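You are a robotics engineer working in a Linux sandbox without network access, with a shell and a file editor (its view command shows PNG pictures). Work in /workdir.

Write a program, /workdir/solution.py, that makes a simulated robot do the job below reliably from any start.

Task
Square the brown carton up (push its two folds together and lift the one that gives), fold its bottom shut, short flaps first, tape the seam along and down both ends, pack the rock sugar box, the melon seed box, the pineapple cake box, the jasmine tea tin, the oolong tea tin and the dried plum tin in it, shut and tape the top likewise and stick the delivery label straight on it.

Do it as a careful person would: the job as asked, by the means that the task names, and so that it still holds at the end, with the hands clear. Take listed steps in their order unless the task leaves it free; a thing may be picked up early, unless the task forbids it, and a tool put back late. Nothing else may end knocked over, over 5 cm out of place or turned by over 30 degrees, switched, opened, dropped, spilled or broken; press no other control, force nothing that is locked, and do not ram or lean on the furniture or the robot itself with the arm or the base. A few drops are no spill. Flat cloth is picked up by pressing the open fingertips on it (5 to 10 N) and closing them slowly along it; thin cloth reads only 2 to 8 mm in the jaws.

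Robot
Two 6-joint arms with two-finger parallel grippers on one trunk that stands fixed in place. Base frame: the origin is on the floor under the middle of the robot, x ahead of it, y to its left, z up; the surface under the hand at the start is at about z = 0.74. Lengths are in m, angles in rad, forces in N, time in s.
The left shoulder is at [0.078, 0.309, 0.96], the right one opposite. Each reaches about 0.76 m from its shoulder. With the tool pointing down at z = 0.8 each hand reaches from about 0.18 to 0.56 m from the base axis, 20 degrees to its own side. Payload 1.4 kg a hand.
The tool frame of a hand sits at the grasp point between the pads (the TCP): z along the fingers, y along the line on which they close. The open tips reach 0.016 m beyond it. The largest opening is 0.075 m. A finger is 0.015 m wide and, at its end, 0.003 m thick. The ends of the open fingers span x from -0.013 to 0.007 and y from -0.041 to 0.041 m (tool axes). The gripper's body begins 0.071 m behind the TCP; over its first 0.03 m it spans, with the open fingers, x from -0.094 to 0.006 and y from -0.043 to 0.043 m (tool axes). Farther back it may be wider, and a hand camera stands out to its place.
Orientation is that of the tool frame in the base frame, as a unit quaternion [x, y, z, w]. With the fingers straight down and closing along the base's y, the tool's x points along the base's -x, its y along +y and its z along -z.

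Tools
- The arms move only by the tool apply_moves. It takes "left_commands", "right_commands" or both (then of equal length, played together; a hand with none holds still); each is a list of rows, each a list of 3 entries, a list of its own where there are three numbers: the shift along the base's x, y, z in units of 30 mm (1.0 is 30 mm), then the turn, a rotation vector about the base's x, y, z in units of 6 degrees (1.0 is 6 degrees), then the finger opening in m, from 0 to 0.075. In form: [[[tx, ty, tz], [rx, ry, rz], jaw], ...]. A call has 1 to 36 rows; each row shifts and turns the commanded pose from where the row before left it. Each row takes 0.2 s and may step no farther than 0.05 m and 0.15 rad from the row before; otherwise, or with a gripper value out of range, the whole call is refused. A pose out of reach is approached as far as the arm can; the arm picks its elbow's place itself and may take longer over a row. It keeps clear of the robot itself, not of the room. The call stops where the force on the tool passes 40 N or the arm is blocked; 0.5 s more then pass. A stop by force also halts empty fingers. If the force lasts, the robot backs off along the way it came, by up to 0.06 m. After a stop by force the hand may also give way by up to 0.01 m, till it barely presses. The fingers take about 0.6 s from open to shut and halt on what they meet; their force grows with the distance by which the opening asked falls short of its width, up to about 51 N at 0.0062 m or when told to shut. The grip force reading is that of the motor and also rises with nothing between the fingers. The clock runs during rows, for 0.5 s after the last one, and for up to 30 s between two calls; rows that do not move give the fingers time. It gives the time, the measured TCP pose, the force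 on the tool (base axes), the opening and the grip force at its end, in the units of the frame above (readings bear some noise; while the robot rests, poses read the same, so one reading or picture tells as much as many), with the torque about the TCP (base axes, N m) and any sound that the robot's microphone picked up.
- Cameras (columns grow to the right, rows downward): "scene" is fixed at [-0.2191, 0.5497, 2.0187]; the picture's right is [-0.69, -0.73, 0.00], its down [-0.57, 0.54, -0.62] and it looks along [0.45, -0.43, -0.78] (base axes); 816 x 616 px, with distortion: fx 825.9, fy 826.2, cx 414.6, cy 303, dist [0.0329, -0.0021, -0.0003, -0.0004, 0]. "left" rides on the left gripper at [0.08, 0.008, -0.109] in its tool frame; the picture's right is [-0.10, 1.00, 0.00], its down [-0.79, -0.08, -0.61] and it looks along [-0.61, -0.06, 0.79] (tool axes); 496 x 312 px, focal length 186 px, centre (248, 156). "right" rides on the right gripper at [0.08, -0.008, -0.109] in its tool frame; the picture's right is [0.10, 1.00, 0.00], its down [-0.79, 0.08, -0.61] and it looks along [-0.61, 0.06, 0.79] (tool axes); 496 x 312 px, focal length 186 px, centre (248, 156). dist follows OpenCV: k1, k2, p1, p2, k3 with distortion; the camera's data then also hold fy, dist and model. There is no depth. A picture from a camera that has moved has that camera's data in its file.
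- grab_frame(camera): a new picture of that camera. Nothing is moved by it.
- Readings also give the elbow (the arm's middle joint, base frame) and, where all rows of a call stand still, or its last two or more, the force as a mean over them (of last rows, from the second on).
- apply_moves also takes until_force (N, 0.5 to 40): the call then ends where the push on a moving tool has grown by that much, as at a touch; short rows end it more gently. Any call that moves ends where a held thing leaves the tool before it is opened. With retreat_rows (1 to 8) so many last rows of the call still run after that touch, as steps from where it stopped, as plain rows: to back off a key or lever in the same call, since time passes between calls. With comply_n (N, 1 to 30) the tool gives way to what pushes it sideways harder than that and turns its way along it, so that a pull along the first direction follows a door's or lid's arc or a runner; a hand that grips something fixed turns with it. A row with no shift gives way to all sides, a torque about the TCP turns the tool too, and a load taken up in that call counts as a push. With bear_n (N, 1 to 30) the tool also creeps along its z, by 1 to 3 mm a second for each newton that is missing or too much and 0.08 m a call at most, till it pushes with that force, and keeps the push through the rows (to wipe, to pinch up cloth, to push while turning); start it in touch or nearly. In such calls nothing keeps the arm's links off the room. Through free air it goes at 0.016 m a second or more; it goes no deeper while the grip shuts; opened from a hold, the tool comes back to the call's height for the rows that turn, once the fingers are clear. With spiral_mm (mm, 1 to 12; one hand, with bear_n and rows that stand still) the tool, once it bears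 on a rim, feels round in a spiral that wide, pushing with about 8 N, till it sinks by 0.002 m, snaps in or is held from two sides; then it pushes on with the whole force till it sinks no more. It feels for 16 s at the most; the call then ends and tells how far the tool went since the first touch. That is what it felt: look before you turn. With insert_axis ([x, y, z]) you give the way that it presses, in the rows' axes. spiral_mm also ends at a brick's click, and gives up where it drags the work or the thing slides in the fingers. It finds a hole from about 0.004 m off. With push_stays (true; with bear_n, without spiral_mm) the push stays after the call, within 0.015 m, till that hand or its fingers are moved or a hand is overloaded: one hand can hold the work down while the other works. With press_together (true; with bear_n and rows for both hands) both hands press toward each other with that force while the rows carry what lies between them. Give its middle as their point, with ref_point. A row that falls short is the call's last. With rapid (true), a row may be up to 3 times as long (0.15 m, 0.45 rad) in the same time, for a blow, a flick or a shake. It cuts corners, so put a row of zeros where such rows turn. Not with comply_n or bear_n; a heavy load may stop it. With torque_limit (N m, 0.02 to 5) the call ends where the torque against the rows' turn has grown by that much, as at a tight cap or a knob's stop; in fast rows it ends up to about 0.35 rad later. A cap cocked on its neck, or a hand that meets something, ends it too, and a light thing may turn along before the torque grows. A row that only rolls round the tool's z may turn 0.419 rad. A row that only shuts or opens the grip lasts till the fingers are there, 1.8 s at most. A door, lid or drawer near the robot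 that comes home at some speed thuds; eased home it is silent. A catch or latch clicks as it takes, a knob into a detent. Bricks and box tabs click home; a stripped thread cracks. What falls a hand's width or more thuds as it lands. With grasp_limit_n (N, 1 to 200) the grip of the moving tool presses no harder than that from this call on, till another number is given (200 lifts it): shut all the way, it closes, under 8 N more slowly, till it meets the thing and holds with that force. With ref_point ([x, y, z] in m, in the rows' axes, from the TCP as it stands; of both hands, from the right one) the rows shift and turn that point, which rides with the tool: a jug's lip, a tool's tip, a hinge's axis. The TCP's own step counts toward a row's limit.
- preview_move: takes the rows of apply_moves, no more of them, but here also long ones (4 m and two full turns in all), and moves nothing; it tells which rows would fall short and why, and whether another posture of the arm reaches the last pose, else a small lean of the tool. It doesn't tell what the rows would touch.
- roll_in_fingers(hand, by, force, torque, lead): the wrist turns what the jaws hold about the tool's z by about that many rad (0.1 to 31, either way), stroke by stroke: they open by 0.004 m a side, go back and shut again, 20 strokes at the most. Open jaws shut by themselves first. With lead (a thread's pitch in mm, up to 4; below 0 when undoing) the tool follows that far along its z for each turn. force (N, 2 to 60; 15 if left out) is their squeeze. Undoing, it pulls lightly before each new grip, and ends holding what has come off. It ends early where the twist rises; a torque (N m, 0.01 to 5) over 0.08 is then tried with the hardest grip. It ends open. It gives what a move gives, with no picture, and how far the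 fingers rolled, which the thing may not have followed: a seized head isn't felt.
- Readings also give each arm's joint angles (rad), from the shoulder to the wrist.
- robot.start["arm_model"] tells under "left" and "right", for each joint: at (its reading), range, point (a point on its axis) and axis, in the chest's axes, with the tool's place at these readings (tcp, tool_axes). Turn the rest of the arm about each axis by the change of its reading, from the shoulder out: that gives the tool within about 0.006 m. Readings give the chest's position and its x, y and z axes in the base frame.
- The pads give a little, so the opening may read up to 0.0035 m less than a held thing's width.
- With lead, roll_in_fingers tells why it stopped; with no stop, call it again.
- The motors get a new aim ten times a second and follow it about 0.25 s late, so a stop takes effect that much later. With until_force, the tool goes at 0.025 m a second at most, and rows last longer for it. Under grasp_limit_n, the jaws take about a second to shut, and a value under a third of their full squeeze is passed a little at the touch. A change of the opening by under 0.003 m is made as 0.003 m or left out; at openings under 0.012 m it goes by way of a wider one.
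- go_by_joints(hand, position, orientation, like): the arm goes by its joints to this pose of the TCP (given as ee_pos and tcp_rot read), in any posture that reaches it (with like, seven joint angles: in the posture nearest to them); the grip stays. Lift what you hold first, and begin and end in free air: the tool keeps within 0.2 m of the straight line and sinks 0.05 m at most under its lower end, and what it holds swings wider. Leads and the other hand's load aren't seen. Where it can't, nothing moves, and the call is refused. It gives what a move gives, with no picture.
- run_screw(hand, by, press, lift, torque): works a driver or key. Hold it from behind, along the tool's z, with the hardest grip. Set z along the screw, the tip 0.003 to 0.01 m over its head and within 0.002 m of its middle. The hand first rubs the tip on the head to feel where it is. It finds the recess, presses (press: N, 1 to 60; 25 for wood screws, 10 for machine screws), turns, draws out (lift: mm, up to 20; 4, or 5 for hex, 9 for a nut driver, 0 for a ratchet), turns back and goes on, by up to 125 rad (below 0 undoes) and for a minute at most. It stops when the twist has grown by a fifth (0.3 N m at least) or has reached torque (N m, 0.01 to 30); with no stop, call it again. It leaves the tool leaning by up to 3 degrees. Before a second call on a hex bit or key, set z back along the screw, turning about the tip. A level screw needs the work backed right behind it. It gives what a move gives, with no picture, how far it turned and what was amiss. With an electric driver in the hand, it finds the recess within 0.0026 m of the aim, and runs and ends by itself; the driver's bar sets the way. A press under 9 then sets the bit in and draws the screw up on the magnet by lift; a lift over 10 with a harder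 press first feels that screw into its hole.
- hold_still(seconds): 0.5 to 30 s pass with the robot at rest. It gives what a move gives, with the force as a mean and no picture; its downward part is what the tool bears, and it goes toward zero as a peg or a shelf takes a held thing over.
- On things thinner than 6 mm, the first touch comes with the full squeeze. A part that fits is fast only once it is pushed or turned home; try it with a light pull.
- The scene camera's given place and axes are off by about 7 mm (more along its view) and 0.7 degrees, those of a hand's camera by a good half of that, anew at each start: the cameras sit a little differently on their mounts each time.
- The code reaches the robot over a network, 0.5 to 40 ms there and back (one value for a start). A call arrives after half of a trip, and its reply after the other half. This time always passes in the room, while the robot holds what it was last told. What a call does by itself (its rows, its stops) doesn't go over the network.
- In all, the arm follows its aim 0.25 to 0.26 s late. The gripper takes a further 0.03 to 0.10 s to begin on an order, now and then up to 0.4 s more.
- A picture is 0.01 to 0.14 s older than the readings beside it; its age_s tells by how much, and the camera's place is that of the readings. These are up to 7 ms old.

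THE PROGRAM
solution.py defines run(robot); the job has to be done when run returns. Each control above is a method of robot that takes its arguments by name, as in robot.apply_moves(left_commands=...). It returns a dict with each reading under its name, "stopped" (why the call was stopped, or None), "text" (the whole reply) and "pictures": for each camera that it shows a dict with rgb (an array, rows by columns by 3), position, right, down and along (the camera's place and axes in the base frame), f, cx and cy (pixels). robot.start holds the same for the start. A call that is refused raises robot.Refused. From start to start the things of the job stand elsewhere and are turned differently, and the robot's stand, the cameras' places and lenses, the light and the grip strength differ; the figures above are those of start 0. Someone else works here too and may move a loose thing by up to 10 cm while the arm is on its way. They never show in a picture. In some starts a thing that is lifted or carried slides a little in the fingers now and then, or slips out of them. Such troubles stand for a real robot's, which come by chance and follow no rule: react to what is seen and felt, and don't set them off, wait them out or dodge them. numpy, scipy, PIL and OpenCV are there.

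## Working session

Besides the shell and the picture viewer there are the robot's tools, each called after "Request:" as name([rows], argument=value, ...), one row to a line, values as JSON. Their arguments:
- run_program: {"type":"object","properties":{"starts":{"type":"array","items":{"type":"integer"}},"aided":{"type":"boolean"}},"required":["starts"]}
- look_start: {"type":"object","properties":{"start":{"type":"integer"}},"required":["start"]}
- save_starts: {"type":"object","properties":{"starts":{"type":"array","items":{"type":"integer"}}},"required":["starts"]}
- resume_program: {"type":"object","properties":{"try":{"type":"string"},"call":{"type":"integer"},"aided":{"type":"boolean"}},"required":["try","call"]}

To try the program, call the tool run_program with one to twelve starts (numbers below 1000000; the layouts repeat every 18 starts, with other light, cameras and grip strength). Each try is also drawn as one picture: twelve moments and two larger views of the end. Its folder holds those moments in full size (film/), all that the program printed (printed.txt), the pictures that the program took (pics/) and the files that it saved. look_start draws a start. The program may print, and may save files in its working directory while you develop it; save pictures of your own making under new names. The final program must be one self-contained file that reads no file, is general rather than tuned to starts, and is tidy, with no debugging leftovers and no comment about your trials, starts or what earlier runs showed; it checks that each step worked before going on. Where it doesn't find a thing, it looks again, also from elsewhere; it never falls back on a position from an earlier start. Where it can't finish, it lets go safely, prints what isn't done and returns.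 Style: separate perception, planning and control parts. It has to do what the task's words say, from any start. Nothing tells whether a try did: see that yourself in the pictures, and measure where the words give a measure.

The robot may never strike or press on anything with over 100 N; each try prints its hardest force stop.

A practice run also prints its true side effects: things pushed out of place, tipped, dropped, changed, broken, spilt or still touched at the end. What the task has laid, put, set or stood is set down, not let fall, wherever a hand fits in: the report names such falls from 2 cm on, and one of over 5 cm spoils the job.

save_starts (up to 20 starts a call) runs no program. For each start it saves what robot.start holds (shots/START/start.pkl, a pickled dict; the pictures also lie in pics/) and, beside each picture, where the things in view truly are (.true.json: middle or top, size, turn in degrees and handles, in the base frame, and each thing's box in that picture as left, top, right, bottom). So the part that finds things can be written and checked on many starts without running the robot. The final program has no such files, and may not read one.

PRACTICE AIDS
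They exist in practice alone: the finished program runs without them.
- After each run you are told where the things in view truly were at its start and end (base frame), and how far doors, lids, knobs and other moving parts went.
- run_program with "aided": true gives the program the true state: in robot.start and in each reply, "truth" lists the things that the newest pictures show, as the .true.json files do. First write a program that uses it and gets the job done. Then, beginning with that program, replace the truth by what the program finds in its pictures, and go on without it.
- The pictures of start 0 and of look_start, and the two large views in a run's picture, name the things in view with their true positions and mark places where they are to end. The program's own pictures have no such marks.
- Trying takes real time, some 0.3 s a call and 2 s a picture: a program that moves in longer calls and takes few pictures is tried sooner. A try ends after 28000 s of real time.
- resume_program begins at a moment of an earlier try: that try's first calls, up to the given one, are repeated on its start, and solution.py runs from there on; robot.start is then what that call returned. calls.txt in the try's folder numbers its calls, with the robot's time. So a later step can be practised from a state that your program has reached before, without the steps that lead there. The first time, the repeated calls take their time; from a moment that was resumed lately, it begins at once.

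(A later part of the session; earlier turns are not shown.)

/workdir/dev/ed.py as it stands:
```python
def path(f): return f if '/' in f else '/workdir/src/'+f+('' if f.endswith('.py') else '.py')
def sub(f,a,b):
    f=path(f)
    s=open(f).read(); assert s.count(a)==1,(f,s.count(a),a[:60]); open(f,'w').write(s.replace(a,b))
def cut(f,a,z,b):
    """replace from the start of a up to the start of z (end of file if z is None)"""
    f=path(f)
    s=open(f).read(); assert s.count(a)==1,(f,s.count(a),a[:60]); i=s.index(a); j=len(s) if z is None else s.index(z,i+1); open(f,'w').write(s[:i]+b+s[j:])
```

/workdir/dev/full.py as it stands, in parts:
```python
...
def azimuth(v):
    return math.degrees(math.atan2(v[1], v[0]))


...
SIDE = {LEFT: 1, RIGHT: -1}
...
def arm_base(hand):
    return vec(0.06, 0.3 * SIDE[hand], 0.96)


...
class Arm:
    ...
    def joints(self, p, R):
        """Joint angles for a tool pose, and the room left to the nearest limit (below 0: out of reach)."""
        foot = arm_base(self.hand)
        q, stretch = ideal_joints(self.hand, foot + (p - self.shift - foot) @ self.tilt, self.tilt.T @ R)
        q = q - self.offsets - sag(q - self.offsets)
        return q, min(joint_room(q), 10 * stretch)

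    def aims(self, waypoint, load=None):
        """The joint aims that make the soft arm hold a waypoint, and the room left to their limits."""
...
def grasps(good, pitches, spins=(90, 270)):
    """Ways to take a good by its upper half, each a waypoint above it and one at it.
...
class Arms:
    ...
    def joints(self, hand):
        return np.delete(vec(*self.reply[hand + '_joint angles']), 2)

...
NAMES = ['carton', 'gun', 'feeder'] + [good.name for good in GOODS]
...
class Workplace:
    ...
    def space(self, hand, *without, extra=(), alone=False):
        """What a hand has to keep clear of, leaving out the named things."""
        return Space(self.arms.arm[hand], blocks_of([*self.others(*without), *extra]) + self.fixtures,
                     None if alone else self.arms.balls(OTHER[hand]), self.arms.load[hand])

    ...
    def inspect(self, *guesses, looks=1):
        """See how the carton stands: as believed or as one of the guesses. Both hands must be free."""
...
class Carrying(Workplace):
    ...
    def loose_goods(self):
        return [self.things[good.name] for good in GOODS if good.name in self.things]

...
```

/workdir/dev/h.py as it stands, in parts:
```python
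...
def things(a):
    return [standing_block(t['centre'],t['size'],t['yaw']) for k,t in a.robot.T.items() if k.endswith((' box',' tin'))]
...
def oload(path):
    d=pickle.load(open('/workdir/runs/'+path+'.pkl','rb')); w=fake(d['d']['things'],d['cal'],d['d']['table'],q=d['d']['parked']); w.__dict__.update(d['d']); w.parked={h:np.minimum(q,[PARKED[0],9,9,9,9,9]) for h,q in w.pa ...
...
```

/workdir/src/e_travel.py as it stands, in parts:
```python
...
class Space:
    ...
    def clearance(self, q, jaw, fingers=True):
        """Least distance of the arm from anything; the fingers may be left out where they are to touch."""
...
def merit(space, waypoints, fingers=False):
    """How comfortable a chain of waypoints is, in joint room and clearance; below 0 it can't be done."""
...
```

```bash
cd /workdir; sed -n 1,47p dev/drv.py; grep -h "^7 fold_short" runs/1[23][0-9]_start*/log.txt | awk '{print $(NF-2)}' | sort -n | uniq -c | tr '\n' ';'; echo; sed -n 84,102p runs/134_start128/log.txt | cut -c1-250
```

```text
"""drive the job's steps with checkpoints"""
from h import *
from cal import errs
def tstate(w):
    t=w.arms.robot.T; c=t.get('brown carton')
    if not c: return ''
    g=lambda n:t.get('brown carton '+n,{}).get('now',-1)
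    return f"{np.round(np.array(c['centre'])*1e3).astype(int)} y{c['yaw']:.0f} t{c['tilt']} sh{g('left wall'):.0f} "+' '.join(e[0].upper()+''.join(f" {g(s+' '+e+' flap'):.0f}" for s in('left','right','front','back')) for e in('bottom','top'))
def belief(c):
    return f"{np.round(c.wall(NEAR)[0]*1e3).astype(int) if isinstance(c,Carton) else np.round((c.place-0.075*heading(c.yaw))*1e3).astype(int)} y{c.yaw:.0f} sh{c.shear:.0f} "+(' '.join(f'{v:.0f}' for v in c.flaps.values()) if isinstance(c,Carton) else '')
def instrument(w,verbose):
    perform,inspect=w.perform,w.inspect
    def p(legs,name='carton'):
        at=[0,legs[0]]
        def each():
            for i,leg in enumerate(legs):
                at[:]=i,leg; yield leg
                if verbose and leg.speed and (verbose>1 or leg.after or leg.sound or leg.feels): print('  ',i,tstate(w),*[f"{h[0]} e{((w.arms.pose(h)[0]-c[-1].p)*1e3).round().astype(int)} F{w.arms.force(h).round().astype(int)}" for h,c in leg.chains.items()])
        try: perform(each(),name)
        except Trouble: i,leg=at; print('   at leg',i,'of',len(legs),tstate(w),*[((w.arms.pose(h)[0]-c[-1].p)*1e3).round() for h,c in leg.chains.items()],*[w.arms.width(h) for h in leg.chains]); raise
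    def ins(*a,**k):
        c=inspect(*a,**k)
        if verbose: print('   saw',belief(c),'| true',tstate(w))
        return c
    w.perform,w.inspect=p,ins
    call=w.arms._call
    def cl(method,**k):
        r=call(method,**k)
        if 'out of reach' in r['text']: print('   short:',[l[:300] for l in r['text'].split('\n') if 'out of reach' in l])
        return r
    w.arms._call=cl
    cal=full.calibrate
    def c(shots,things,sv,touches=()):
        r=cal(shots,things,sv,touches); print('   agreed',*r[2].values(),f"scene share {Outline(r[0].view(shots[0]),solids_of(r[1].values()),3).share():.2f}")
        if touches:
            f=lambda arm:np.round([1e3*(lowest_of_tips(*arm[h].pose(q))-TABLE) for h,q in touches],1)
            print('   touches',''.join(h[0] for h,q in touches),f(w.arms.arm),'->',f(r[0].arm),'\n   before',errs(things,w.arms.robot.T))
            pickle.dump(([replace(s,view=replace(s.view,rgb=s.view.rgb.astype(np.float16))) for s in shots],things,touches,w.arms.robot.T),open('cal.pkl','wb'))
        return r
    full.calibrate=c
def save(w,name):
    keep={k:w.__dict__.pop(k) for k in ('perform','inspect','recover')}
    import io,contextlib
    cl=w.arms.__dict__.pop('_call')
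    with contextlib.redirect_stdout(io.StringIO()): wsave(w,name)
    w.arms._call=cl
    w.__dict__.update(keep)
      4 47;      5 48;      7 49;      3 50;      6 51;      8 52;      1 53;      2 54;      1 55;      1 56;      2 57;
Trying again: no way to pack the pineapple cake box.
   recover at call 694 [ 427 -122  792] y-12 t90 sh92 B 90 90 90 90 T -2 0 0 1
   saw [ 387 -267  793] y-12 sh87 0 0 0 0 | true [ 427 -122  792] y-12 t90 sh92 B 90 90 90 90 T -2 0 0 1
   saw [ 387 -267  793] y-12 sh87 0 0 0 0 | true [ 427 -122  792] y-12 t90 sh92 B 90 90 90 90 T -2 0 0 1
6 pack call 755 cpu 12 [ 427 -122  792] y-12 t90 sh92 B 90 90 90 90 T -2 0 0 1
   3 [ 473 -108  792] y-87 t90 sh92 B 90 90 90 90 T -2 0 2 1 l e[1 0 4] F[-2  2 -1]
   saw [ 316 -109  793] y-87 sh89 0 0 0 0 | true [ 473 -108  792] y-87 t90 sh92 B 90 90 90 90 T -2 0 2 1
   6 [ 472 -107  792] y-86 t90 sh92 B 90 90 90 90 T -1 0 2 -2 r e[-3 -1  2] F[0 1 1]
   9 [ 472 -107  792] y-86 t90 sh92 B 90 90 90 90 T -1 52 1 -2 r e[-3 -1 -2] F[1 0 0]
   saw [ 315 -111  793] y-87 sh88 0 44 0 0 | true [ 472 -107  792] y-86 t90 sh92 B 90 90 90 90 T -1 51 1 -0
Trying again: the right flap has sprung back.
   recover at call 790 [ 472 -107  792] y-86 t90 sh92 B 90 90 90 90 T -1 51 1 -0
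   saw [ 315 -110  793] y-87 sh88 0 49 0 0 | true [ 472 -107  792] y-86 t90 sh92 B 90 90 90 90 T -1 51 1 -0
   6 [ 470 -109  792] y-87 t90 sh92 B 90 90 90 90 T -1 52 1 -2 l e[0 0 3] F[ 0 -1  0]
   9 [ 470 -109  792] y-87 t90 sh92 B 90 90 90 90 T 94 51 1 -2 l e[-1  2 -4] F[ 0 -1  1]
   saw [ 325 -111  793] y-87 sh88 96 46 0 0 | true [ 482 -109  792] y-87 t90 sh92 B 90 90 90 90 T 94 48 1 -0
7 fold_short_flaps call 819 cpu 4 [ 482 -109  792] y-87 t90 sh92 B 90 90 90 90 T 94 48 1 -0
   3 [ 511 -171  793] y-55 t90 sh92 B 90 90 90 90 T 94 48 1 2 r e[-2 -2  2] F[ 2 -1 -1]
   saw [ 377 -251  793] y-56 sh88 94 48 0 0 | true [ 511 -171  792] y-55 t90 sh92 B 90 90 90 90 T 94 48 1 1
```

```bash
cd /workdir; cat src/f5_goods.py src/h_work2.py; sed -n 70,86p runs/134_start128/log.txt | cut -c1-200
```

```text
# ======================================================================================
# Planning: the goods
# ======================================================================================

FLOOR = TABLE + 2 * BOARD + 0.001           # of the taped carton
GOOD_WEIGHT = 0.6
PADS = vec(-0.003, 0, 0.006)                # where the fingers hold a good, in the tool frame


@dataclass
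class Slot:
    """A place in the carton, the pitch at which a hand fits there, and the earlier slot that it stands on.

    The kinds tell, best first, whether tins (True) or boxes (False) are to go there; room is for their height.
    """
    along: float
    side: int
    pitch: float
    kinds: tuple
    room: float
    below: int = None


# The left end stays empty, so that its flap can be bent in far enough to stay down.
SLOTS = [*(Slot(0.072, side, 42, ({True}, {False}), 0.053) for side in (1, -1)),
         *(Slot(0.01, side, 83, ({False}, {True}), 0.09) for side in (1, -1)),
         *(Slot(0.072, side, 42, ({True, False},), 0.053, below) for below, side in enumerate((1, -1)))]


@dataclass
class Carry:
    """How one hand takes a good, sets it down and leaves it, and how the good then stands."""
    hand: str
    good: Good
    taking: list
    setting: list
    leaving: list
    result: Good
    packs: bool = False


def width_across(good, grasp):
    """How far a good keeps the fingers apart; a box that is taken askew need not turn square with them."""
    closing = wrap(azimuth(grasp.R[:, 1]) - good.yaw, 180)
    skew = 0 if good.is_round else abs(wrap(closing, 90))
    return (good.size[int(abs(closing) > 45)] + FINGER_WIDTH * sin(skew)) / cos(skew)


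def grasps(good, pitches, spins=(90, 270)):
    """Ways to take a good by its upper half, each a waypoint above it and one at it.

    At a low pitch the hand's camera comes near the table, and the fingers don't get as deep.
    """
    for spin, pitch in itertools.product(range(0, 360, 15) if good.is_round else spins, pitches):
        R = aim(good.yaw + spin, pitch)
        depth = min(0.011, good.size[2] + (R @ (CAMERA - PADS))[2] - 0.014)
        grasp = Waypoint(good.place + (good.size[2] - depth) * Z - R @ PADS, R)
        width = width_across(good, grasp)
        grasp.jaw = min(OPEN, width + 0.02)
        if depth > 0.004 and width < OPEN - 0.006:
            yield [grasp.shifted(0.06 * Z), grasp]


def held(good, grasp):
    """A good as the load of the hand that has taken it."""
    solid = good.solids()[0].moved(grasp.R.T, -grasp.R.T @ grasp.p)
    corners = solid.middle + solid.shape.corners[::3 if good.is_round else 1] @ solid.axes.T
    return Load(GOOD_WEIGHT, solid.middle, np.array([[*corner, 0] for corner in corners] + [[*solid.middle, 0.02]]))


def lowered(load, R, point, level):
    """The waypoint with the pads over a point and the load's lowest corner at a level."""
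    return Waypoint(at_height(point - R @ PADS, level - (load.balls[:-1, :3] @ R[2]).min()), R)


def into_carton(hand, good, taking, carton, slot, level, flip):
    """The hand is almost as wide as the carton: it goes in along the middle, then leans to one side."""
    load, jaw = held(good, taking[-1]), width_across(good, taking[-1]) + 0.006
    R = aim(carton.yaw + flip, slot.pitch)
    leaning = R @ turn(X, -15 * slot.side * cos(flip))
    down = [lowered(load, R, carton.point(slot.along), carton.top()[2] + FLAP + 0.025),
            lowered(load, R, carton.point(slot.along), level + 0.055),
            lowered(load, leaning, carton.point(slot.along, 0.028 * slot.side), level + 0.046),
            lowered(load, leaning, carton.point(slot.along, 0.032 * slot.side), level)]
    out = [down[3], down[3].shifted(0.03 * Z - 0.008 * slot.side * carton.across), down[1], down[0]]
    result = replace(good, place=at_height(carton.point(slot.along, 0.038 * slot.side), level), yaw=carton.yaw + 90)
    return Carry(hand, good, taking, down, [replace(w, jaw=jaw) for w in out], result, True)


def entering(carton, slot, level):
    """Ways for a hand to get in and out of a slot, with a tin as a sample."""
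    sample = replace(GOODS[3], place=carton.place)
    for hand, flip in itertools.product((RIGHT, LEFT), (0, 180) if slot.pitch > 80 else (0,)):
        carry = into_carton(hand, sample, next(grasps(sample, [slot.pitch])), carton, slot, level, flip)
        yield [reach(hand, waypoint) for waypoint in carry.leaving]


def onto_table(hand, good, taking, result):
    down = [replace(riding(w, good, result), jaw=0) for w in taking]
    return Carry(hand, good, taking, down, [replace(w, jaw=taking[0].jaw) for w in down[::-1]], result)


def is_handy(space, good, pitch):
    return any(merit(space, taking[::-1], True) > 0.4 for taking in grasps(good, [pitch]))


def carrying(spaces, good, spots, suits):
    """A way to carry a good to the first of the spots where it then stands as suits; None if there is none."""
    if good.is_round:
        good = replace(good, yaw=azimuth(min((good.place - arm_base(hand) for hand in SIDE), key=norm)))
    spins = [side + skew for skew in (0, 14, -14) for side in (90, 270, 0, 180)]
    takings = [(min(0.4, merit(spaces[hand], taking[::-1], True)) - taking[1].jaw, hand, taking) for hand in SIDE
               for taking in grasps(good, (85, 100, 70, 115, 58, 130, 48, 42, 37, 33, 30, 27), spins)]
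    least = max(-0.03, max(option[0] for option in takings) - 0.15)
    takings = sorted((option for option in takings if option[0] > least), key=lambda option: -option[0])[:30]
    for spot in spots if takings else ():
        results = [replace(good, place=spot, yaw=yaw) for yaw in range(0, 360, 30)]
        if good.is_round and not suits(results[0]):
            continue
        for result in results if good.is_round else filter(suits, results):
            for rating, hand, taking in takings:
                carry = onto_table(hand, good, taking, result)
                if merit(spaces[hand], carry.leaving, True) > rating:
                    return carry
    return None


class PackingPlanner:
    """Finds the next move toward filling a slot. space(hand, *without) tells what is in a hand's way."""

    def __init__(self, space, carton, slot, level):
        self.space, self.carton, self.slot, self.level = space, carton, slot, level
        self.entries = []
        for legs in entering(carton, slot, level):
            hand, way = next(iter(legs[0].chains)), [w for leg in legs for (w,) in leg.chains.values()]
            if merit(space(hand, *NAMES[3:]), way, True) > 0:
                self.entries.append((hand, 180 * int(way[-1].R[:, 1] @ carton.across < 0)))

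    def direct(self, good):
        """The best way to put a good straight into the slot, and its score; None if there is none."""
        top, best = 0.1, None
        for hand, flip in self.entries:
            space = self.space(hand, good.name)
            for tilt in (0, 7, -7, -13):
                for taking in grasps(good, [self.slot.pitch + tilt]) if top < 0.5 - abs(tilt) / 80 else ():
                    score = min(0.5, merit(space, taking[::-1], True)) - abs(tilt) / 80
                    if score > top:
                        top, best = score, into_carton(hand, good, taking, self.carton, self.slot, self.level, flip)
        return best, top

    def by_way_of(self, good, spots):
        """A way to set a good down on one of the spots, from where it can go straight into the slot."""
        spaces = {hand: self.space(hand, good.name) for hand in SIDE}
        return carrying(spaces, good, spots,
                        lambda result: any(is_handy(spaces[hand], result, self.slot.pitch) for hand, _ in self.entries))


def off_the_work(place):
    """How far a good at a place is outside the part of the table where the carton is worked on."""
    return place[1] - np.interp(place[0], (0.3, 0.37, 0.47, 0.56, 0.62), (0.1, 0.055, 0.055, -0.01, -0.15))


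def clearing(spaces, good, spots):
    """A way to set a good down out of the way, and if possible where the right hand can take it for packing."""
    spots = [spot for spot in spots if off_the_work(spot) > 0.025 and spot[1] > 0.03]
    pitch = SLOTS[0 if good.is_round else 2].pitch
    return (carrying(spaces, good, spots, lambda result: is_handy(spaces[RIGHT], result, pitch))
            or carrying(spaces, good, spots, lambda result: True))

# ======================================================================================
# The job: carrying goods
# ======================================================================================

GOOD_GRIP = 12      # newtons


class Carrying(Workplace):
    cut_short = None        # a carry into the carton in which the good slipped out

    def loose_goods(self):
        return [self.things[good.name] for good in GOODS if good.name in self.things]

    def free_spots(self, good, near, gap):
        spots = np.array([[x, y, TABLE] for x in np.arange(0.26, 0.65, 0.015) for y in np.arange(-0.15, 0.3, 0.015)])
        blocks = blocks_of(self.others(good.name)) + self.fixtures
        room = np.min([block.distance(spots + 0.02 * Z) for block in blocks], axis=0)
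        return sorted(spots[(room > gap) & (self.table.room_at(spots) > 0.038)], key=lambda spot: norm(spot - near))

    def take(self, carry):
        arms, hand, good = self.arms, carry.hand, carry.good
        above, grasp = carry.taking
        leeway = 0.004 if carry.packs else 0.008        # only a good that sits square in the fingers fits its slot
        width = (min(good.size[:2]) - 0.006, min(OPEN - 0.001, width_across(good, grasp) + leeway))
        self.perform([move(hand, grasp.shifted(0.02 * Z), exact=True),
                      move(hand, grasp, speed=0.05, exact=True, slack=0.008)])
        arms.limit_grip(hand, GOOD_GRIP)
        if not width[0] < arms.grip(hand, 0) < width[1]:
            raise Trouble(f'the {good.name} is not between the fingers, which are {arms.width(hand):.3f} m apart')
        arms.load[hand] = held(good, grasp)
        self.perform([move(hand, replace(grasp, jaw=0).shifted(0.012 * Z), replace(above, jaw=0), rows=3, width=width)])
        return width

    def carry(self, carry):
        """Take a good and set it down; if its way is blocked, put it back."""
        arms, hand, name = self.arms, carry.hand, carry.good.name
        width = self.take(carry)
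        del self.things[name]
        try:
            self.perform([reach(hand, carry.setting[0]),
                          *(move(hand, w, exact=True, width=width, slack=0.012) for w in carry.setting[:-1]),
                          move(hand, carry.setting[-1], speed=0.04, width=width, slack=0.018)])
        except Trouble:
            self.things[name] = carry.good
            if width[0] < arms.width(hand) < width[1]:
                self.draw_back(hand)
                self.travel(hand, replace(carry.taking[0], jaw=0), name)
                arms.go(hand, *(replace(w, jaw=0) for w in carry.taking), speed=0.05)
            elif carry.packs:
                self.cut_short = carry
            raise
        arms.load[hand] = None
        if carry.packs:
            self.packed.append(carry.result)
        else:
            self.things[name] = carry.result
        arms.grip(hand, carry.leaving[0].jaw)
        arms.go(hand, *carry.leaving[1:], speed=0.06)
        arms.limit_grip(hand)
        if carry.packs and not self.is_there(carry.result):
            self.things[name] = self.packed.pop()
            raise Trouble(f'the {name} is not to be seen in the carton')

    def recover(self):
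        """A good that slipped out and is not found on the table may stand in its slot."""
        super().recover()
        carry, self.cut_short = self.cut_short, None
        if carry and self.things[carry.good.name] is carry.good and self.is_there(carry.result):
            del self.things[carry.good.name]
            self.packed.append(carry.result)

    def make_carry(self, plan):
        """Make the carry that plan() gives, if any. A good that is not where it was planned for is planned for anew."""
        for _ in range(4):
            self.park()
            self.refresh()
            carry = plan()
            if carry is None:
                return False
            self.travel(carry.hand, carry.taking[0])
            seen = self.find(carry.good.name, carry.hand, from_here=True)
            seen = replace(seen, yaw=carry.good.yaw + (0 if seen.is_round else wrap(seen.yaw - carry.good.yaw, 180)))
            if norm(seen.place - carry.good.place) < 0.012 and abs(seen.yaw - carry.good.yaw) < 12:
                if norm(self.arms.pose(carry.hand)[0] - carry.taking[0].p) > 0.03:
                    self.park(OTHER[carry.hand])
                    self.travel(carry.hand, carry.taking[0])
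                self.carry(replace(carry, good=seen, taking=[riding(w, carry.good, seen) for w in carry.taking]))
                return True
        raise Trouble('the goods do not stay where they are seen')

    def next_clearing(self):
        for good in sorted(self.loose_goods(), key=lambda good: off_the_work(good.place)):
            if off_the_work(good.place) < 0:
                spaces = {hand: self.space(hand, good.name) for hand in SIDE}
                carry = clearing(spaces, good, self.free_spots(good, vec(0.4, 0.2, TABLE), 0.043))
                if carry:
                    return carry
        return None

    def clear_space(self):
        """Set the goods aside that stand where the carton is to be worked on."""
        for _ in range(2 * len(self.loose_goods())):
            if not self.attempt(self.make_carry, self.next_clearing):
                return


4 tape call 461 cpu 29 [ 386 -188  866] y-47 t90 sh92 B 93 90 90 90 T 0 0 1 2
   3 [ 321 -141  867] y-89 t90 sh92 B 93 90 90 90 T 0 0 1 2 l e[ 1 -3  5] F[ 0 -4  0] r e[-3  3 -5] F[0 4 0]
   saw [ 317 -139  866] y-89 sh93 90 90 90 90 | true [ 321 -141  866] y-89 t90 sh92 B 93 90 90 90 T 0 0 1 2
   4 [ 389 -141  895] y-89 t180 sh92 B 91 90 90 90 T 0 0 1 2 l e[-6 -5  3] F[ 1 -7  0] r e[-8  4 -1] F[ 2  6 -1]
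   saw [ 387 -133  742] y-89 sh88 0 0 0 0 | true [ 389 -141  895] y-89 t180 sh92 B 91 90 90 90 T 0 0 1 1
   4 [ 435 -140  792] y-88 t90 sh92 B 90 90 90 90 T 0 0 1 1 l e[-6 -5  4] F[ 1 -7 -1] r e[-7  3  0] F[ 0  8 -2]
   saw [ 280 -138  793] y-88 sh88 0 0 0 0 | true [ 436 -140  792] y-88 t90 sh92 B 90 90 90 90 T 0 0 1 1
5 turn_over call 503 cpu 3 [ 436 -140  792] y-88 t90 sh92 B 90 90 90 90 T 0 0 1 1
   3 [ 427 -122  793] y-12 t90 sh92 B 90 90 90 90 T 0 0 0 1 l e[-1  2  5] F[ 1 -3  1]
   saw [ 387 -267  793] y-12 sh87 0 0 0 0 | true [ 427 -122  792] y-12 t90 sh92 B 90 90 90 90 T 0 0 0 1
   at leg 0 of 1 [ 427 -122  792] y-12 t90 sh92 B 90 90 90 90 T -2 0 0 1 [ 0. -2. -3.] 0.0201
Trying again: stopped in row 7 (right hand): the held thing left the tool.
   recover at call 627 [ 427 -122  792] y-12 t90 sh92 B 90 90 90 90 T -2 0 0 1
   saw [ 387 -267  793] y-12 sh87 0 0 0 0 | true [ 427 -122  792] y-12 t90 sh92 B 90 90 90 90 T -2 0 0 1
Trying again: no way to pack the pineapple cake box.
   recover at call 694 [ 427 -122  792] y-12 t90 sh92 B 90 90 90 90 T -2 0 0 1
   saw [ 387 -267  793] y-12 sh87 0 0 0 0 | true [ 427 -122  792] y-12 t90 sh92 B 90 90 90 90 T -2 0 0 1
```

```bash
cd /workdir; cat src/f0_plan.py | sed -n 1,162p; cat dev/o.sh; ls runs/134_start128/*.pkl
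```

```text
# ======================================================================================
# Planning: manoeuvres and where to do them
# ======================================================================================

class NoRoom(Trouble):
    """There is no way to do some work."""


@dataclass
class Leg:
    """A part of a manoeuvre: waypoints by hand, for one hand or for both in step."""
    chains: dict
    speed: float = 0.08     # 0 for any free way to the waypoint
    rows: int = 1           # at least so many to each waypoint
    exact: bool = False     # what friction leaves of the error is taken out at its end
    level: bool = False     # the same for hands that slide a thing over the table
    feels: bool = False     # it ends bearing down; the error in height that this shows is allowed for in later legs
    hold: float = 0.0       # seconds to stay at its end
    width: tuple = None     # the opening has to end between these
    slack: float = 0.04     # the hands have to end this near to their waypoints
    sound: str = None       # what has to be heard during it
    opens: bool = False     # the carton has to be seen no longer flat at its end
    after: object = None    # how the thing that is worked on stands at its end
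    swept: tuple = ()       # blocks that have to be clear of the other things
    comfort: float = 1.0    # it is rated no higher than this


def reach(hand, waypoint):
    return Leg({hand: [waypoint]}, 0)


def move(hand, *waypoints, **details):
    return Leg({hand: list(waypoints)}, **details)


def both(*pairs, **details):
    return Leg({hand: [pair[hand] for pair in pairs] for hand in SIDE}, **details)


def pinch_card(hand, waypoint):
    return move(hand, replace(waypoint, jaw=0), rows=4, width=(0.0005, 0.007))


def release(hand, waypoint, **details):
    return move(hand, waypoint, rows=3, **details)


class Planner:
    """Rates manoeuvres with a thing, given the arms, their postures and loads, and the other things."""

    def __init__(self, arms, postures, loads, blocks, table):
        self.arms, self.loads, self.blocks, self.table = arms, loads, blocks, table
        self.resting = {hand: arms[hand].balls(postures[hand], OPEN, loads[hand]) + vec(0, 0, 0, 0.02) for hand in SIDE}
        self.rim = np.vstack([block.rim() for block in blocks + ROBOT_BODY])
        self.rim = self.rim[(self.rim[:, 2] > TABLE - 0.01) & (self.rim[:, 0] < 0.85)]

    def room_for(self, *blocks, leaving=None):
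        """How far blocks are from the other things. A block that they are leaving excuses what it touches already."""
        excused = np.maximum(0, 0.006 - leaving.distance(self.rim)) if leaving else 0
        return min((block.distance(self.rim) + excused).min() for block in blocks)

    def footing(self, carton):
        """How safely the carton stands there: on the table and clear of the other things."""
        hull = carton.hull()
        middle, corners = (self.table.room_at(carton.place + share * (hull.corners() - hull.middle)).min()
                           for share in ((0.5, 0.5) if carton.lying else (0.65, 1.0)))
        return min(self.room_for(hull), middle, corners + 0.0115) / 0.025

    def rate(self, legs, thing, floor=0.0):
        """How comfortable a manoeuvre is, in joint room and clearance; the rating stops once it is under floor."""
        worst = min([leg.comfort for leg in legs] + [
            self.room_for(*leg.swept, leaving=leg.level and thing.hull()) / 0.02 for leg in legs if leg.swept])
        for leg in legs:
            for hand, chain in leg.chains.items():
                for waypoint in chain:
                    if worst < floor:
                        return worst
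                    worst = min(worst, self.arms[hand].aims(waypoint, self.loads[hand])[1] / 0.3)
        balls, commanded, pushes, work = dict(self.resting), dict(self.resting), {}, blocks_of([thing])
        for leg in legs:
            later = work if leg.after is None else blocks_of([leg.after])
            spaces = {hand: Space(self.arms[hand], self.blocks + work * (leg.speed == 0), None, self.loads[hand],
                                  work if later is work else ()) for hand in leg.chains}
            for waypoints in zip(*leg.chains.values()):
                for (hand, space), w in zip(spaces.items(), waypoints):
                    if worst < floor:
                        return worst
                    q = space.arm.joints(w.p, w.R)[0]
                    space.others, balls[hand] = balls[OTHER[hand]], space.arm.balls(q, w.jaw, space.load)
                    worst = min(worst, space.clearance(q, w.jaw, leg.speed == 0) / 0.02)
                    pushes[hand] = norm(w.force) > 4
                    is_led = pushes[hand] or space.load
                    commanded[hand] = space.arm.commanded_balls(w, space.load) if is_led else balls[hand]
                    if any(pushes.values()):
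                        worst = min(worst, allowed(commanded[hand], commanded[OTHER[hand]]) / 0.012)
            work = later
        return worst

    def choose(self, options, thing, floor=0.0, enough=0.6):
        """The first way that is comfortable enough or else the best, and its rating; None if none is above floor."""
        best = None
        for legs in options:
            rating = self.rate(legs, thing, floor)
            if rating > floor:
                best, floor = legs, rating
                if rating >= enough:
                    break
        return best, floor

    def can_slide(self, carton, floor=0.15):
        """Whether the hands can get at the carton to slide it."""
        return self.choose(shifting(carton, carton), carton, floor, floor)[0] is not None

    def way_to_work(self, carton, stations, work, least, enough, mover):
        """The places to slide the carton to, so as to bring it to the best station for some work; none if it can stay.

        Stations come with how far they are off, which counts against their comfort. work(carton) gives each manoeuvre
        that is to be done there as its options and the carton at its start. The mover is the planner for the sliding.
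        """
        best, score = None, -1.0
        for off, station in [(-0.1, carton)] + (stations if mover.can_slide(carton, 0.0) else []):
            floor, rating = max(least, score + off) + 0.05, self.footing(station)
            if floor > enough:
                break
            for options, start in work(station) if rating > floor else ():
                legs, found = self.choose(options, start, floor, min(rating, enough))
                rating = min(rating, found if legs else -1)
                if legs is None:
                    break
            if rating > floor and station is carton:
                best, score = [], rating - off
            elif rating > floor and mover.can_slide(station) and (route := mover.route(carton, station)):
                best, score = route, min(rating, enough) - off
        if best is None:
            raise NoRoom('there is no room to work on the carton')
        return best

    def route(self, carton, goal):
        """The places to slide the carton to, one after the other, to bring it to a goal; None if there is no way."""
        def rating(a, b, floor):
            return self.choose(shifting(a, moved_to(a, b)), a, floor, 0.25)[1]

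        best, floor = [goal], rating(carton, goal, 0.0)
        stops = [replace(carton, place=(carton.place + goal.place) / 2 + vec(x, y, 0),
                         yaw=carton.yaw + t * (goal.yaw - carton.yaw))
                 for x in np.arange(-0.09, 0.04, 0.03) for y in np.arange(-0.09, 0.07, 0.03) for t in (0.5, 0.2, 0.8)]
        for stop in sorted(stops, key=lambda c: norm(c.place - carton.place) + norm(c.place - goal.place)):
            if floor < 0.2 and self.footing(stop) > floor + 0.05:
                found = rating(carton, stop, floor)
                found = min(found, rating(stop, goal, floor)) if found > floor else floor
                if found > floor:
                    best, floor = [stop, goal], found
        return best if floor > 0 else None


def stations_near(carton, place, yaw, leeway):
    """Ways for the carton to stand on the table, with how far each is off a place and yaw, the nearest first."""
    stations = [replace(carton, place=vec(x, y, TABLE), yaw=yaw + spin) for x in np.arange(0.24, 0.58, 0.015)
                for y in np.arange(-0.36, 0.13, 0.015) for spin in np.arange(-leeway, leeway + 1, leeway / 4)]
    return sorted(((norm(c.place - place) + 0.003 * abs(c.yaw - yaw), c) for c in stations), key=lambda pair: pair[0])


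#!/bin/bash
# o.sh : run python from stdin with the dry harness
cd /workdir/dev; export OMP_NUM_THREADS=1
{ echo "from dry import *"; cat; } | python3 -
runs/134_start128/0.pkl
runs/134_start128/1.pkl
runs/134_start128/10.pkl
runs/134_start128/11.pkl
runs/134_start128/2.pkl
runs/134_start128/3.pkl
runs/134_start128/4.pkl
runs/134_start128/5.pkl
runs/134_start128/6.pkl
runs/134_start128/7.pkl
runs/134_start128/8.pkl
runs/134_start128/9.pkl
runs/134_start128/cal.pkl
runs/134_start128/views.pkl
```

```bash
cd /workdir; grep -n "def merit" -A14 src/e_travel.py; timeout 550 dev/o.sh <<'E' 2>&1 | tail -40
import glob,re
for d in sorted(glob.glob('/workdir/runs/134_start*'))+sorted(glob.glob('/workdir/runs/122_start*')):
    n=d.split('/')[-1]
    try: w=oload(n+'/0')
    except Exception as e: print(n,'x',e); continue
    out=[]
    for good in w.loose_goods():
        spaces={h:w.space(h,'carton',*NAMES[3:],alone=True) for h in SIDE}
        g=good
        if g.is_round: g=replace(g,yaw=azimuth(min((g.place-arm_base(h) for h in SIDE),key=norm)))
        spins=[s+k for k in (0,14,-14) for s in (90,270,0,180)]
        best=max((min(0.4,merit(spaces[h],t[::-1],True))-t[1].jaw,h[0],round(np.degrees(np.arcsin(-t[1].R[2,2])))) for h in SIDE for t in grasps(g,(85,58,48,42,37,33,30,27),spins))
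        if best[0]<0.2: out.append(f"{good.name[:6]} {np.round(good.place[:2],3)} y{good.yaw:.0f} {best[0]:.2f}{best[1]}{best[2]}")
    print(n,int(n.split('start')[1])%18,out)
E
```

```text
135:def merit(space, waypoints, fingers=False):
136-    """How comfortable a chain of waypoints is, in joint room and clearance; below 0 it can't be done."""
137-    worst = 1.0
138-    for w in waypoints:
139-        worst = min(worst, space.arm.aims(w, space.load)[1] / 0.3)
140-        if worst < 0:
141-            break
142-        q = space.arm.joints(w.p, w.R)[0]
143-        worst = min(worst, space.clearance(q, w.jaw, fingers) / 0.02, space.headroom(q) / 0.02)
144-    return worst
145-
146-
147-def first_of(results):
148-    """The first result that is a find; None if there is none."""
149-    return next(filter(None, results), None)
134_start121 13 []
134_start122 14 []
134_start123 15 []
134_start124 16 []
134_start125 17 []
134_start126 0 []
134_start127 1 []
134_start128 2 ['pineap [ 0.697 -0.082] y22 -0.00r42']
134_start129 3 []
134_start130 4 []
134_start131 5 []
134_start132 6 ['oolong [0.759 0.066] y1 0.05l27']
122_start79 7 []
122_start80 8 []
122_start81 9 []
122_start82 10 ['rock s [0.209 0.305] y-28 -0.21l58']
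122_start83 11 []
122_start84 12 ['oolong [0.77  0.181] y1 0.03l27']
122_start85 13 []
122_start86 14 []
122_start87 15 []
122_start88 16 []
122_start89 17 []
122_start90 0 []
```

```bash
cd /workdir; sed -n 1,134p src/e_travel.py; timeout 550 dev/o.sh <<'E' 2>&1 | tail -40
w=oload('134_start128/5')
g=w.things['pineapple cake box']; print(g.place,g.yaw,g.size,w.things['feeder'].place,w.things['feeder'].yaw)
spaces={h:w.space(h,'carton',*NAMES[3:],alone=True) for h in SIDE}
rows=[]
for h in SIDE:
  sp=spaces[h]
  for spin in range(0,360,7):
    for pitch in (85,70,58,48,42,37,33,30,27):
      for t in grasps(g,[pitch],[spin]):
        r=[(sp.arm.aims(x,None)[1]/0.3, sp.clearance(sp.arm.joints(x.p,x.R)[0],x.jaw,True)/0.02) for x in t]
        rows.append((round(merit(sp,t[::-1],True),2),h,spin,pitch,round(t[1].jaw,3),np.round(r,2).tolist()))
for r in sorted(rows,reverse=True)[:14]: print(r)
E
```

```text
# ======================================================================================
# Planning: free ways
# ======================================================================================

ROBOT_BODY = [standing_block(vec(0, 0), (0.31, 0.82, 0.9), foot=0), replace(MAST, half=MAST.half + 0.01), HEAD]
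KEPT_OFF = [replace(ROBOT_BODY[0], half=ROBOT_BODY[0].half + 0.018), *ROBOT_BODY[1:]]   # nearer moves are refused
PARKED = vec(-0.55, -0.35, 1.55, 1.3, math.pi / 2, 0)
TRAVEL_MARGIN = 0.03


class Trouble(Exception):
    """A step didn't go as it should."""


def apart(balls, others):
    return (np.linalg.norm(balls[:, None, :3] - others[:, :3], axis=-1) - balls[:, 3:] - others[:, 3]).min()


def allowed(balls, others):
    """How far a commanded posture is from being refused for coming near the robot's trunk or its other arm."""
    return min((KEPT_OFF[0].distance(balls[:-4, :3]) - balls[:-4, 3]).min() + 0.003, apart(balls, others) + 0.008,
               apart(balls[-4:], others) - 0.012, apart(balls, others[-4:]) - 0.012)


class Space:
    """What one arm has to keep clear of; its fingers and its load may touch the work."""

    def __init__(self, arm, blocks, others=None, load=None, work=()):
        self.arm, self.others, self.load, self.work = arm, others, load, len(work)
        self.blocks = blocks = [*work, *blocks, *KEPT_OFF]
        self.middles = np.array([b.middle for b in blocks])
        self.halves = np.array([b.half for b in blocks])
        self.axes = np.array([b.axes for b in blocks])
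        self.rounds = np.array([[b.is_round] for b in blocks])

    def distances(self, points):
        """From each block to each point."""
        return box_distance((points[None] - self.middles[:, None]) @ self.axes, self.halves[:, None], self.rounds)

    def clearance(self, q, jaw, fingers=True):
        """Least distance of the arm from anything; the fingers may be left out where they are to touch."""
        balls = self.arm.balls(q, jaw, self.load)[:-4]
        points, radii = balls[:, :3], balls[:, 3]
        gaps = self.distances(points) - radii
        gaps[:self.work, :BOTH_FINGERS] = gaps[:self.work, BOTH_FINGERS + len(PALM_BALLS):-9] = 1
        heights = points[:, 2] - radii - TABLE
        heights[CAMERA_BALL] += 0.01    # the camera is flatter than its ball
        least = np.vstack([gaps, heights])[:, 0 if fingers else TIP_BALLS:].min()
        least = min(least, (np.linalg.norm(points[:-3] - arm_base(self.arm.hand), axis=1) - radii[:-3]).min() - 0.082)
        return least if self.others is None else min(least, apart(balls, self.others))

    def headroom(self, q):
        """Least distance of the forearm's underside from anything; it is deeper than it is wide."""
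        elbow, bend = self.arm.chain(q)[0][2:4]
        return self.distances(elbow + np.outer((0.2, 0.4, 0.6), bend - elbow)).min() - 0.06


class Roadmap:
    """Clear postures of an arm, the start and the goal first, and the straight joint moves between them."""

    def __init__(self, space, start, goal, jaw):
        self.space, self.jaw, self.nodes, self.checked = space, jaw, [start, goal], {}
        self.ends = [(q, space.clearance(q, jaw) - 0.003) for q in (start, goal)]

    def is_clear(self, q):
        """Near its ends, a way may be as tight as they are."""
        needed = min(TRAVEL_MARGIN, *(c + 0.04 * np.abs(q - end).max() for end, c in self.ends))
        return self.space.clearance(q, self.jaw) >= needed

    def is_free(self, i, k):
        if (i, k) not in self.checked:
            a, b = self.nodes[i], self.nodes[k]
            steps = int(np.abs((b - a) * vec(1, 1, 1, 0.6, 0.6, 0.5)).max() / 0.025) + 2
            order = sorted(range(1, steps), key=lambda n: -(n & -n))
            self.checked[i, k] = self.checked[k, i] = all(self.is_clear(a + (b - a) * n / steps) for n in order)
        return self.checked[i, k]

    def add(self, postures):
        arm = self.space.arm
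        self.nodes += [q for q in postures if self.is_clear(q) and arm.joints(*arm.pose(q))[1] > 0]

    def cheapest(self, price):
        """The postures of the cheapest free way, or None; price(lengths) gives what the moves cost."""
        nodes = np.array(self.nodes)
        costs = price(np.linalg.norm(nodes[:, None] - nodes, axis=-1))
        for pair, free in self.checked.items():
            costs[pair] *= free     # no cost, no move
        for _ in range(400):
            totals, before = dijkstra(costs, indices=0, return_predecessors=True)
            if totals[1] == math.inf:
                break
            way = [1]
            while way[0]:
                way.insert(0, before[way[0]])
            blocked = next((pair for pair in zip(way, way[1:]) if not self.is_free(*pair)), None)
            if blocked is None:
                return list(nodes[way])
            costs[blocked] = costs[blocked[::-1]] = 0
        return None


def plan_travel(space, start, goal, jaw):
    """Joint postures from start to goal, with clear straight joint moves between them."""
    arm, roads, chance = space.arm, Roadmap(space, start, goal, jaw), np.random.default_rng(0)
    if roads.is_free(0, 1):
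        return [start, goal]
    roads.add([PARKED])
    for q in (start, goal):
        p, R = arm.pose(q)
        vias = (arm.joints(p - back * R[:, 2] + up * Z, R)
                for back, up in ((0.04, 0), (0.08, 0), (0, 0.05), (0.04, 0.05), (0, 0.11), (0.08, 0.1), (0.04, 0.18)))
        roads.add([via for via, room in vias if room > 0.02])
        roads.add([q - vec(0, lift, 0, 0, 0, 0) for lift in (0.15, 0.35, 0.7)])
    for spread in (0.0, 0.2, 0.35, 0.6):
        for _ in range(40 if spread else 0):
            q = start + (goal - start) * chance.choice([0, 1, chance.random()]) + chance.normal(0, spread, 6)
            roads.add([np.clip(q - vec(0, spread, 0, 0, 0, 0), JOINT_MIN + 0.2, JOINT_MAX - 0.2)])
        way = roads.cheapest(lambda lengths: lengths + 0.1)
        if way:
            return way
    raise Trouble(f'no free way for the {arm.hand} arm')


def low_way(space, start, goal, jaw):
    """Like plan_travel, but the load stays as low as it can; None if no such way is found."""
    arm, roads = space.arm, Roadmap(space, start, goal, jaw)
    asides = [vec(x, SIDE[arm.hand] * y, 0) for x, y in ((0, 0), (0.04, 0), (0.02, 0.06), (0, 0.12))]
    for (p, R), aside in itertools.product(map(arm.pose, np.linspace(start, goal, 11)), asides):
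        vias = (arm.joints(at_height(p + aside, z), R) for z in np.arange(TABLE + 0.05, TABLE + 0.45, 0.03))
        roads.add([via for via, room in vias if room > 0.05])
    heights = np.array([arm.balls(q, jaw, space.load)[:-4, 2].min() - TABLE for q in roads.nodes])
    return roads.cheapest(lambda lengths: (lengths + 0.05) * (0.1 + heights + heights[:, None]) * (lengths < 0.5))


[ 0.697 -0.082  0.74 ] 21.872775970416455 (0.05, 0.062, 0.03) [ 0.645 -0.211  0.74 ] -5.379572673311413
(np.float64(0.03), 'right', 350, 48, 0.075, [[0.06, 1.43], [0.23, 0.03]])
(np.float64(-0.04), 'right', 350, 42, 0.075, [[0.82, 1.34], [0.95, -0.04]])
(np.float64(-0.1), 'right', 357, 48, 0.075, [[0.09, 1.42], [0.26, -0.1]])
(np.float64(-0.1), 'right', 350, 37, 0.075, [[1.42, 1.26], [1.48, -0.1]])
(np.float64(-0.14), 'right', 350, 33, 0.075, [[1.85, 1.26], [1.87, -0.14]])
(np.float64(-0.15), 'right', 0, 48, 0.075, [[0.08, 1.42], [0.25, -0.15]])
(np.float64(-0.21), 'right', 357, 42, 0.075, [[0.86, 1.32], [0.98, -0.21]])
(np.float64(-0.22), 'right', 7, 48, 0.075, [[0.01, 1.09], [0.19, -0.22]])
(np.float64(-0.24), 'right', 14, 48, 0.075, [[-0.12, 0.75], [0.05, -0.24]])
(np.float64(-0.26), 'right', 0, 42, 0.075, [[0.85, 1.3], [0.97, -0.26]])
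(np.float64(-0.29), 'right', 357, 37, 0.075, [[1.45, 1.23], [1.52, -0.29]])
(np.float64(-0.34), 'right', 357, 33, 0.075, [[1.89, 1.23], [1.91, -0.34]])
(np.float64(-0.35), 'right', 0, 37, 0.075, [[1.44, 1.14], [1.51, -0.35]])
(np.float64(-0.36), 'right', 7, 42, 0.075, [[0.77, 0.59], [0.89, -0.36]])
```

```bash
cd /workdir/dev; python3 - <<'E'
from ed import *
import inspect
print(inspect.getsource(sub))
E
```

```text
def sub(f,a,b):
    f=path(f)
    s=open(f).read(); assert s.count(a)==1,(f,s.count(a),a[:60]); open(f,'w').write(s.replace(a,b))
```

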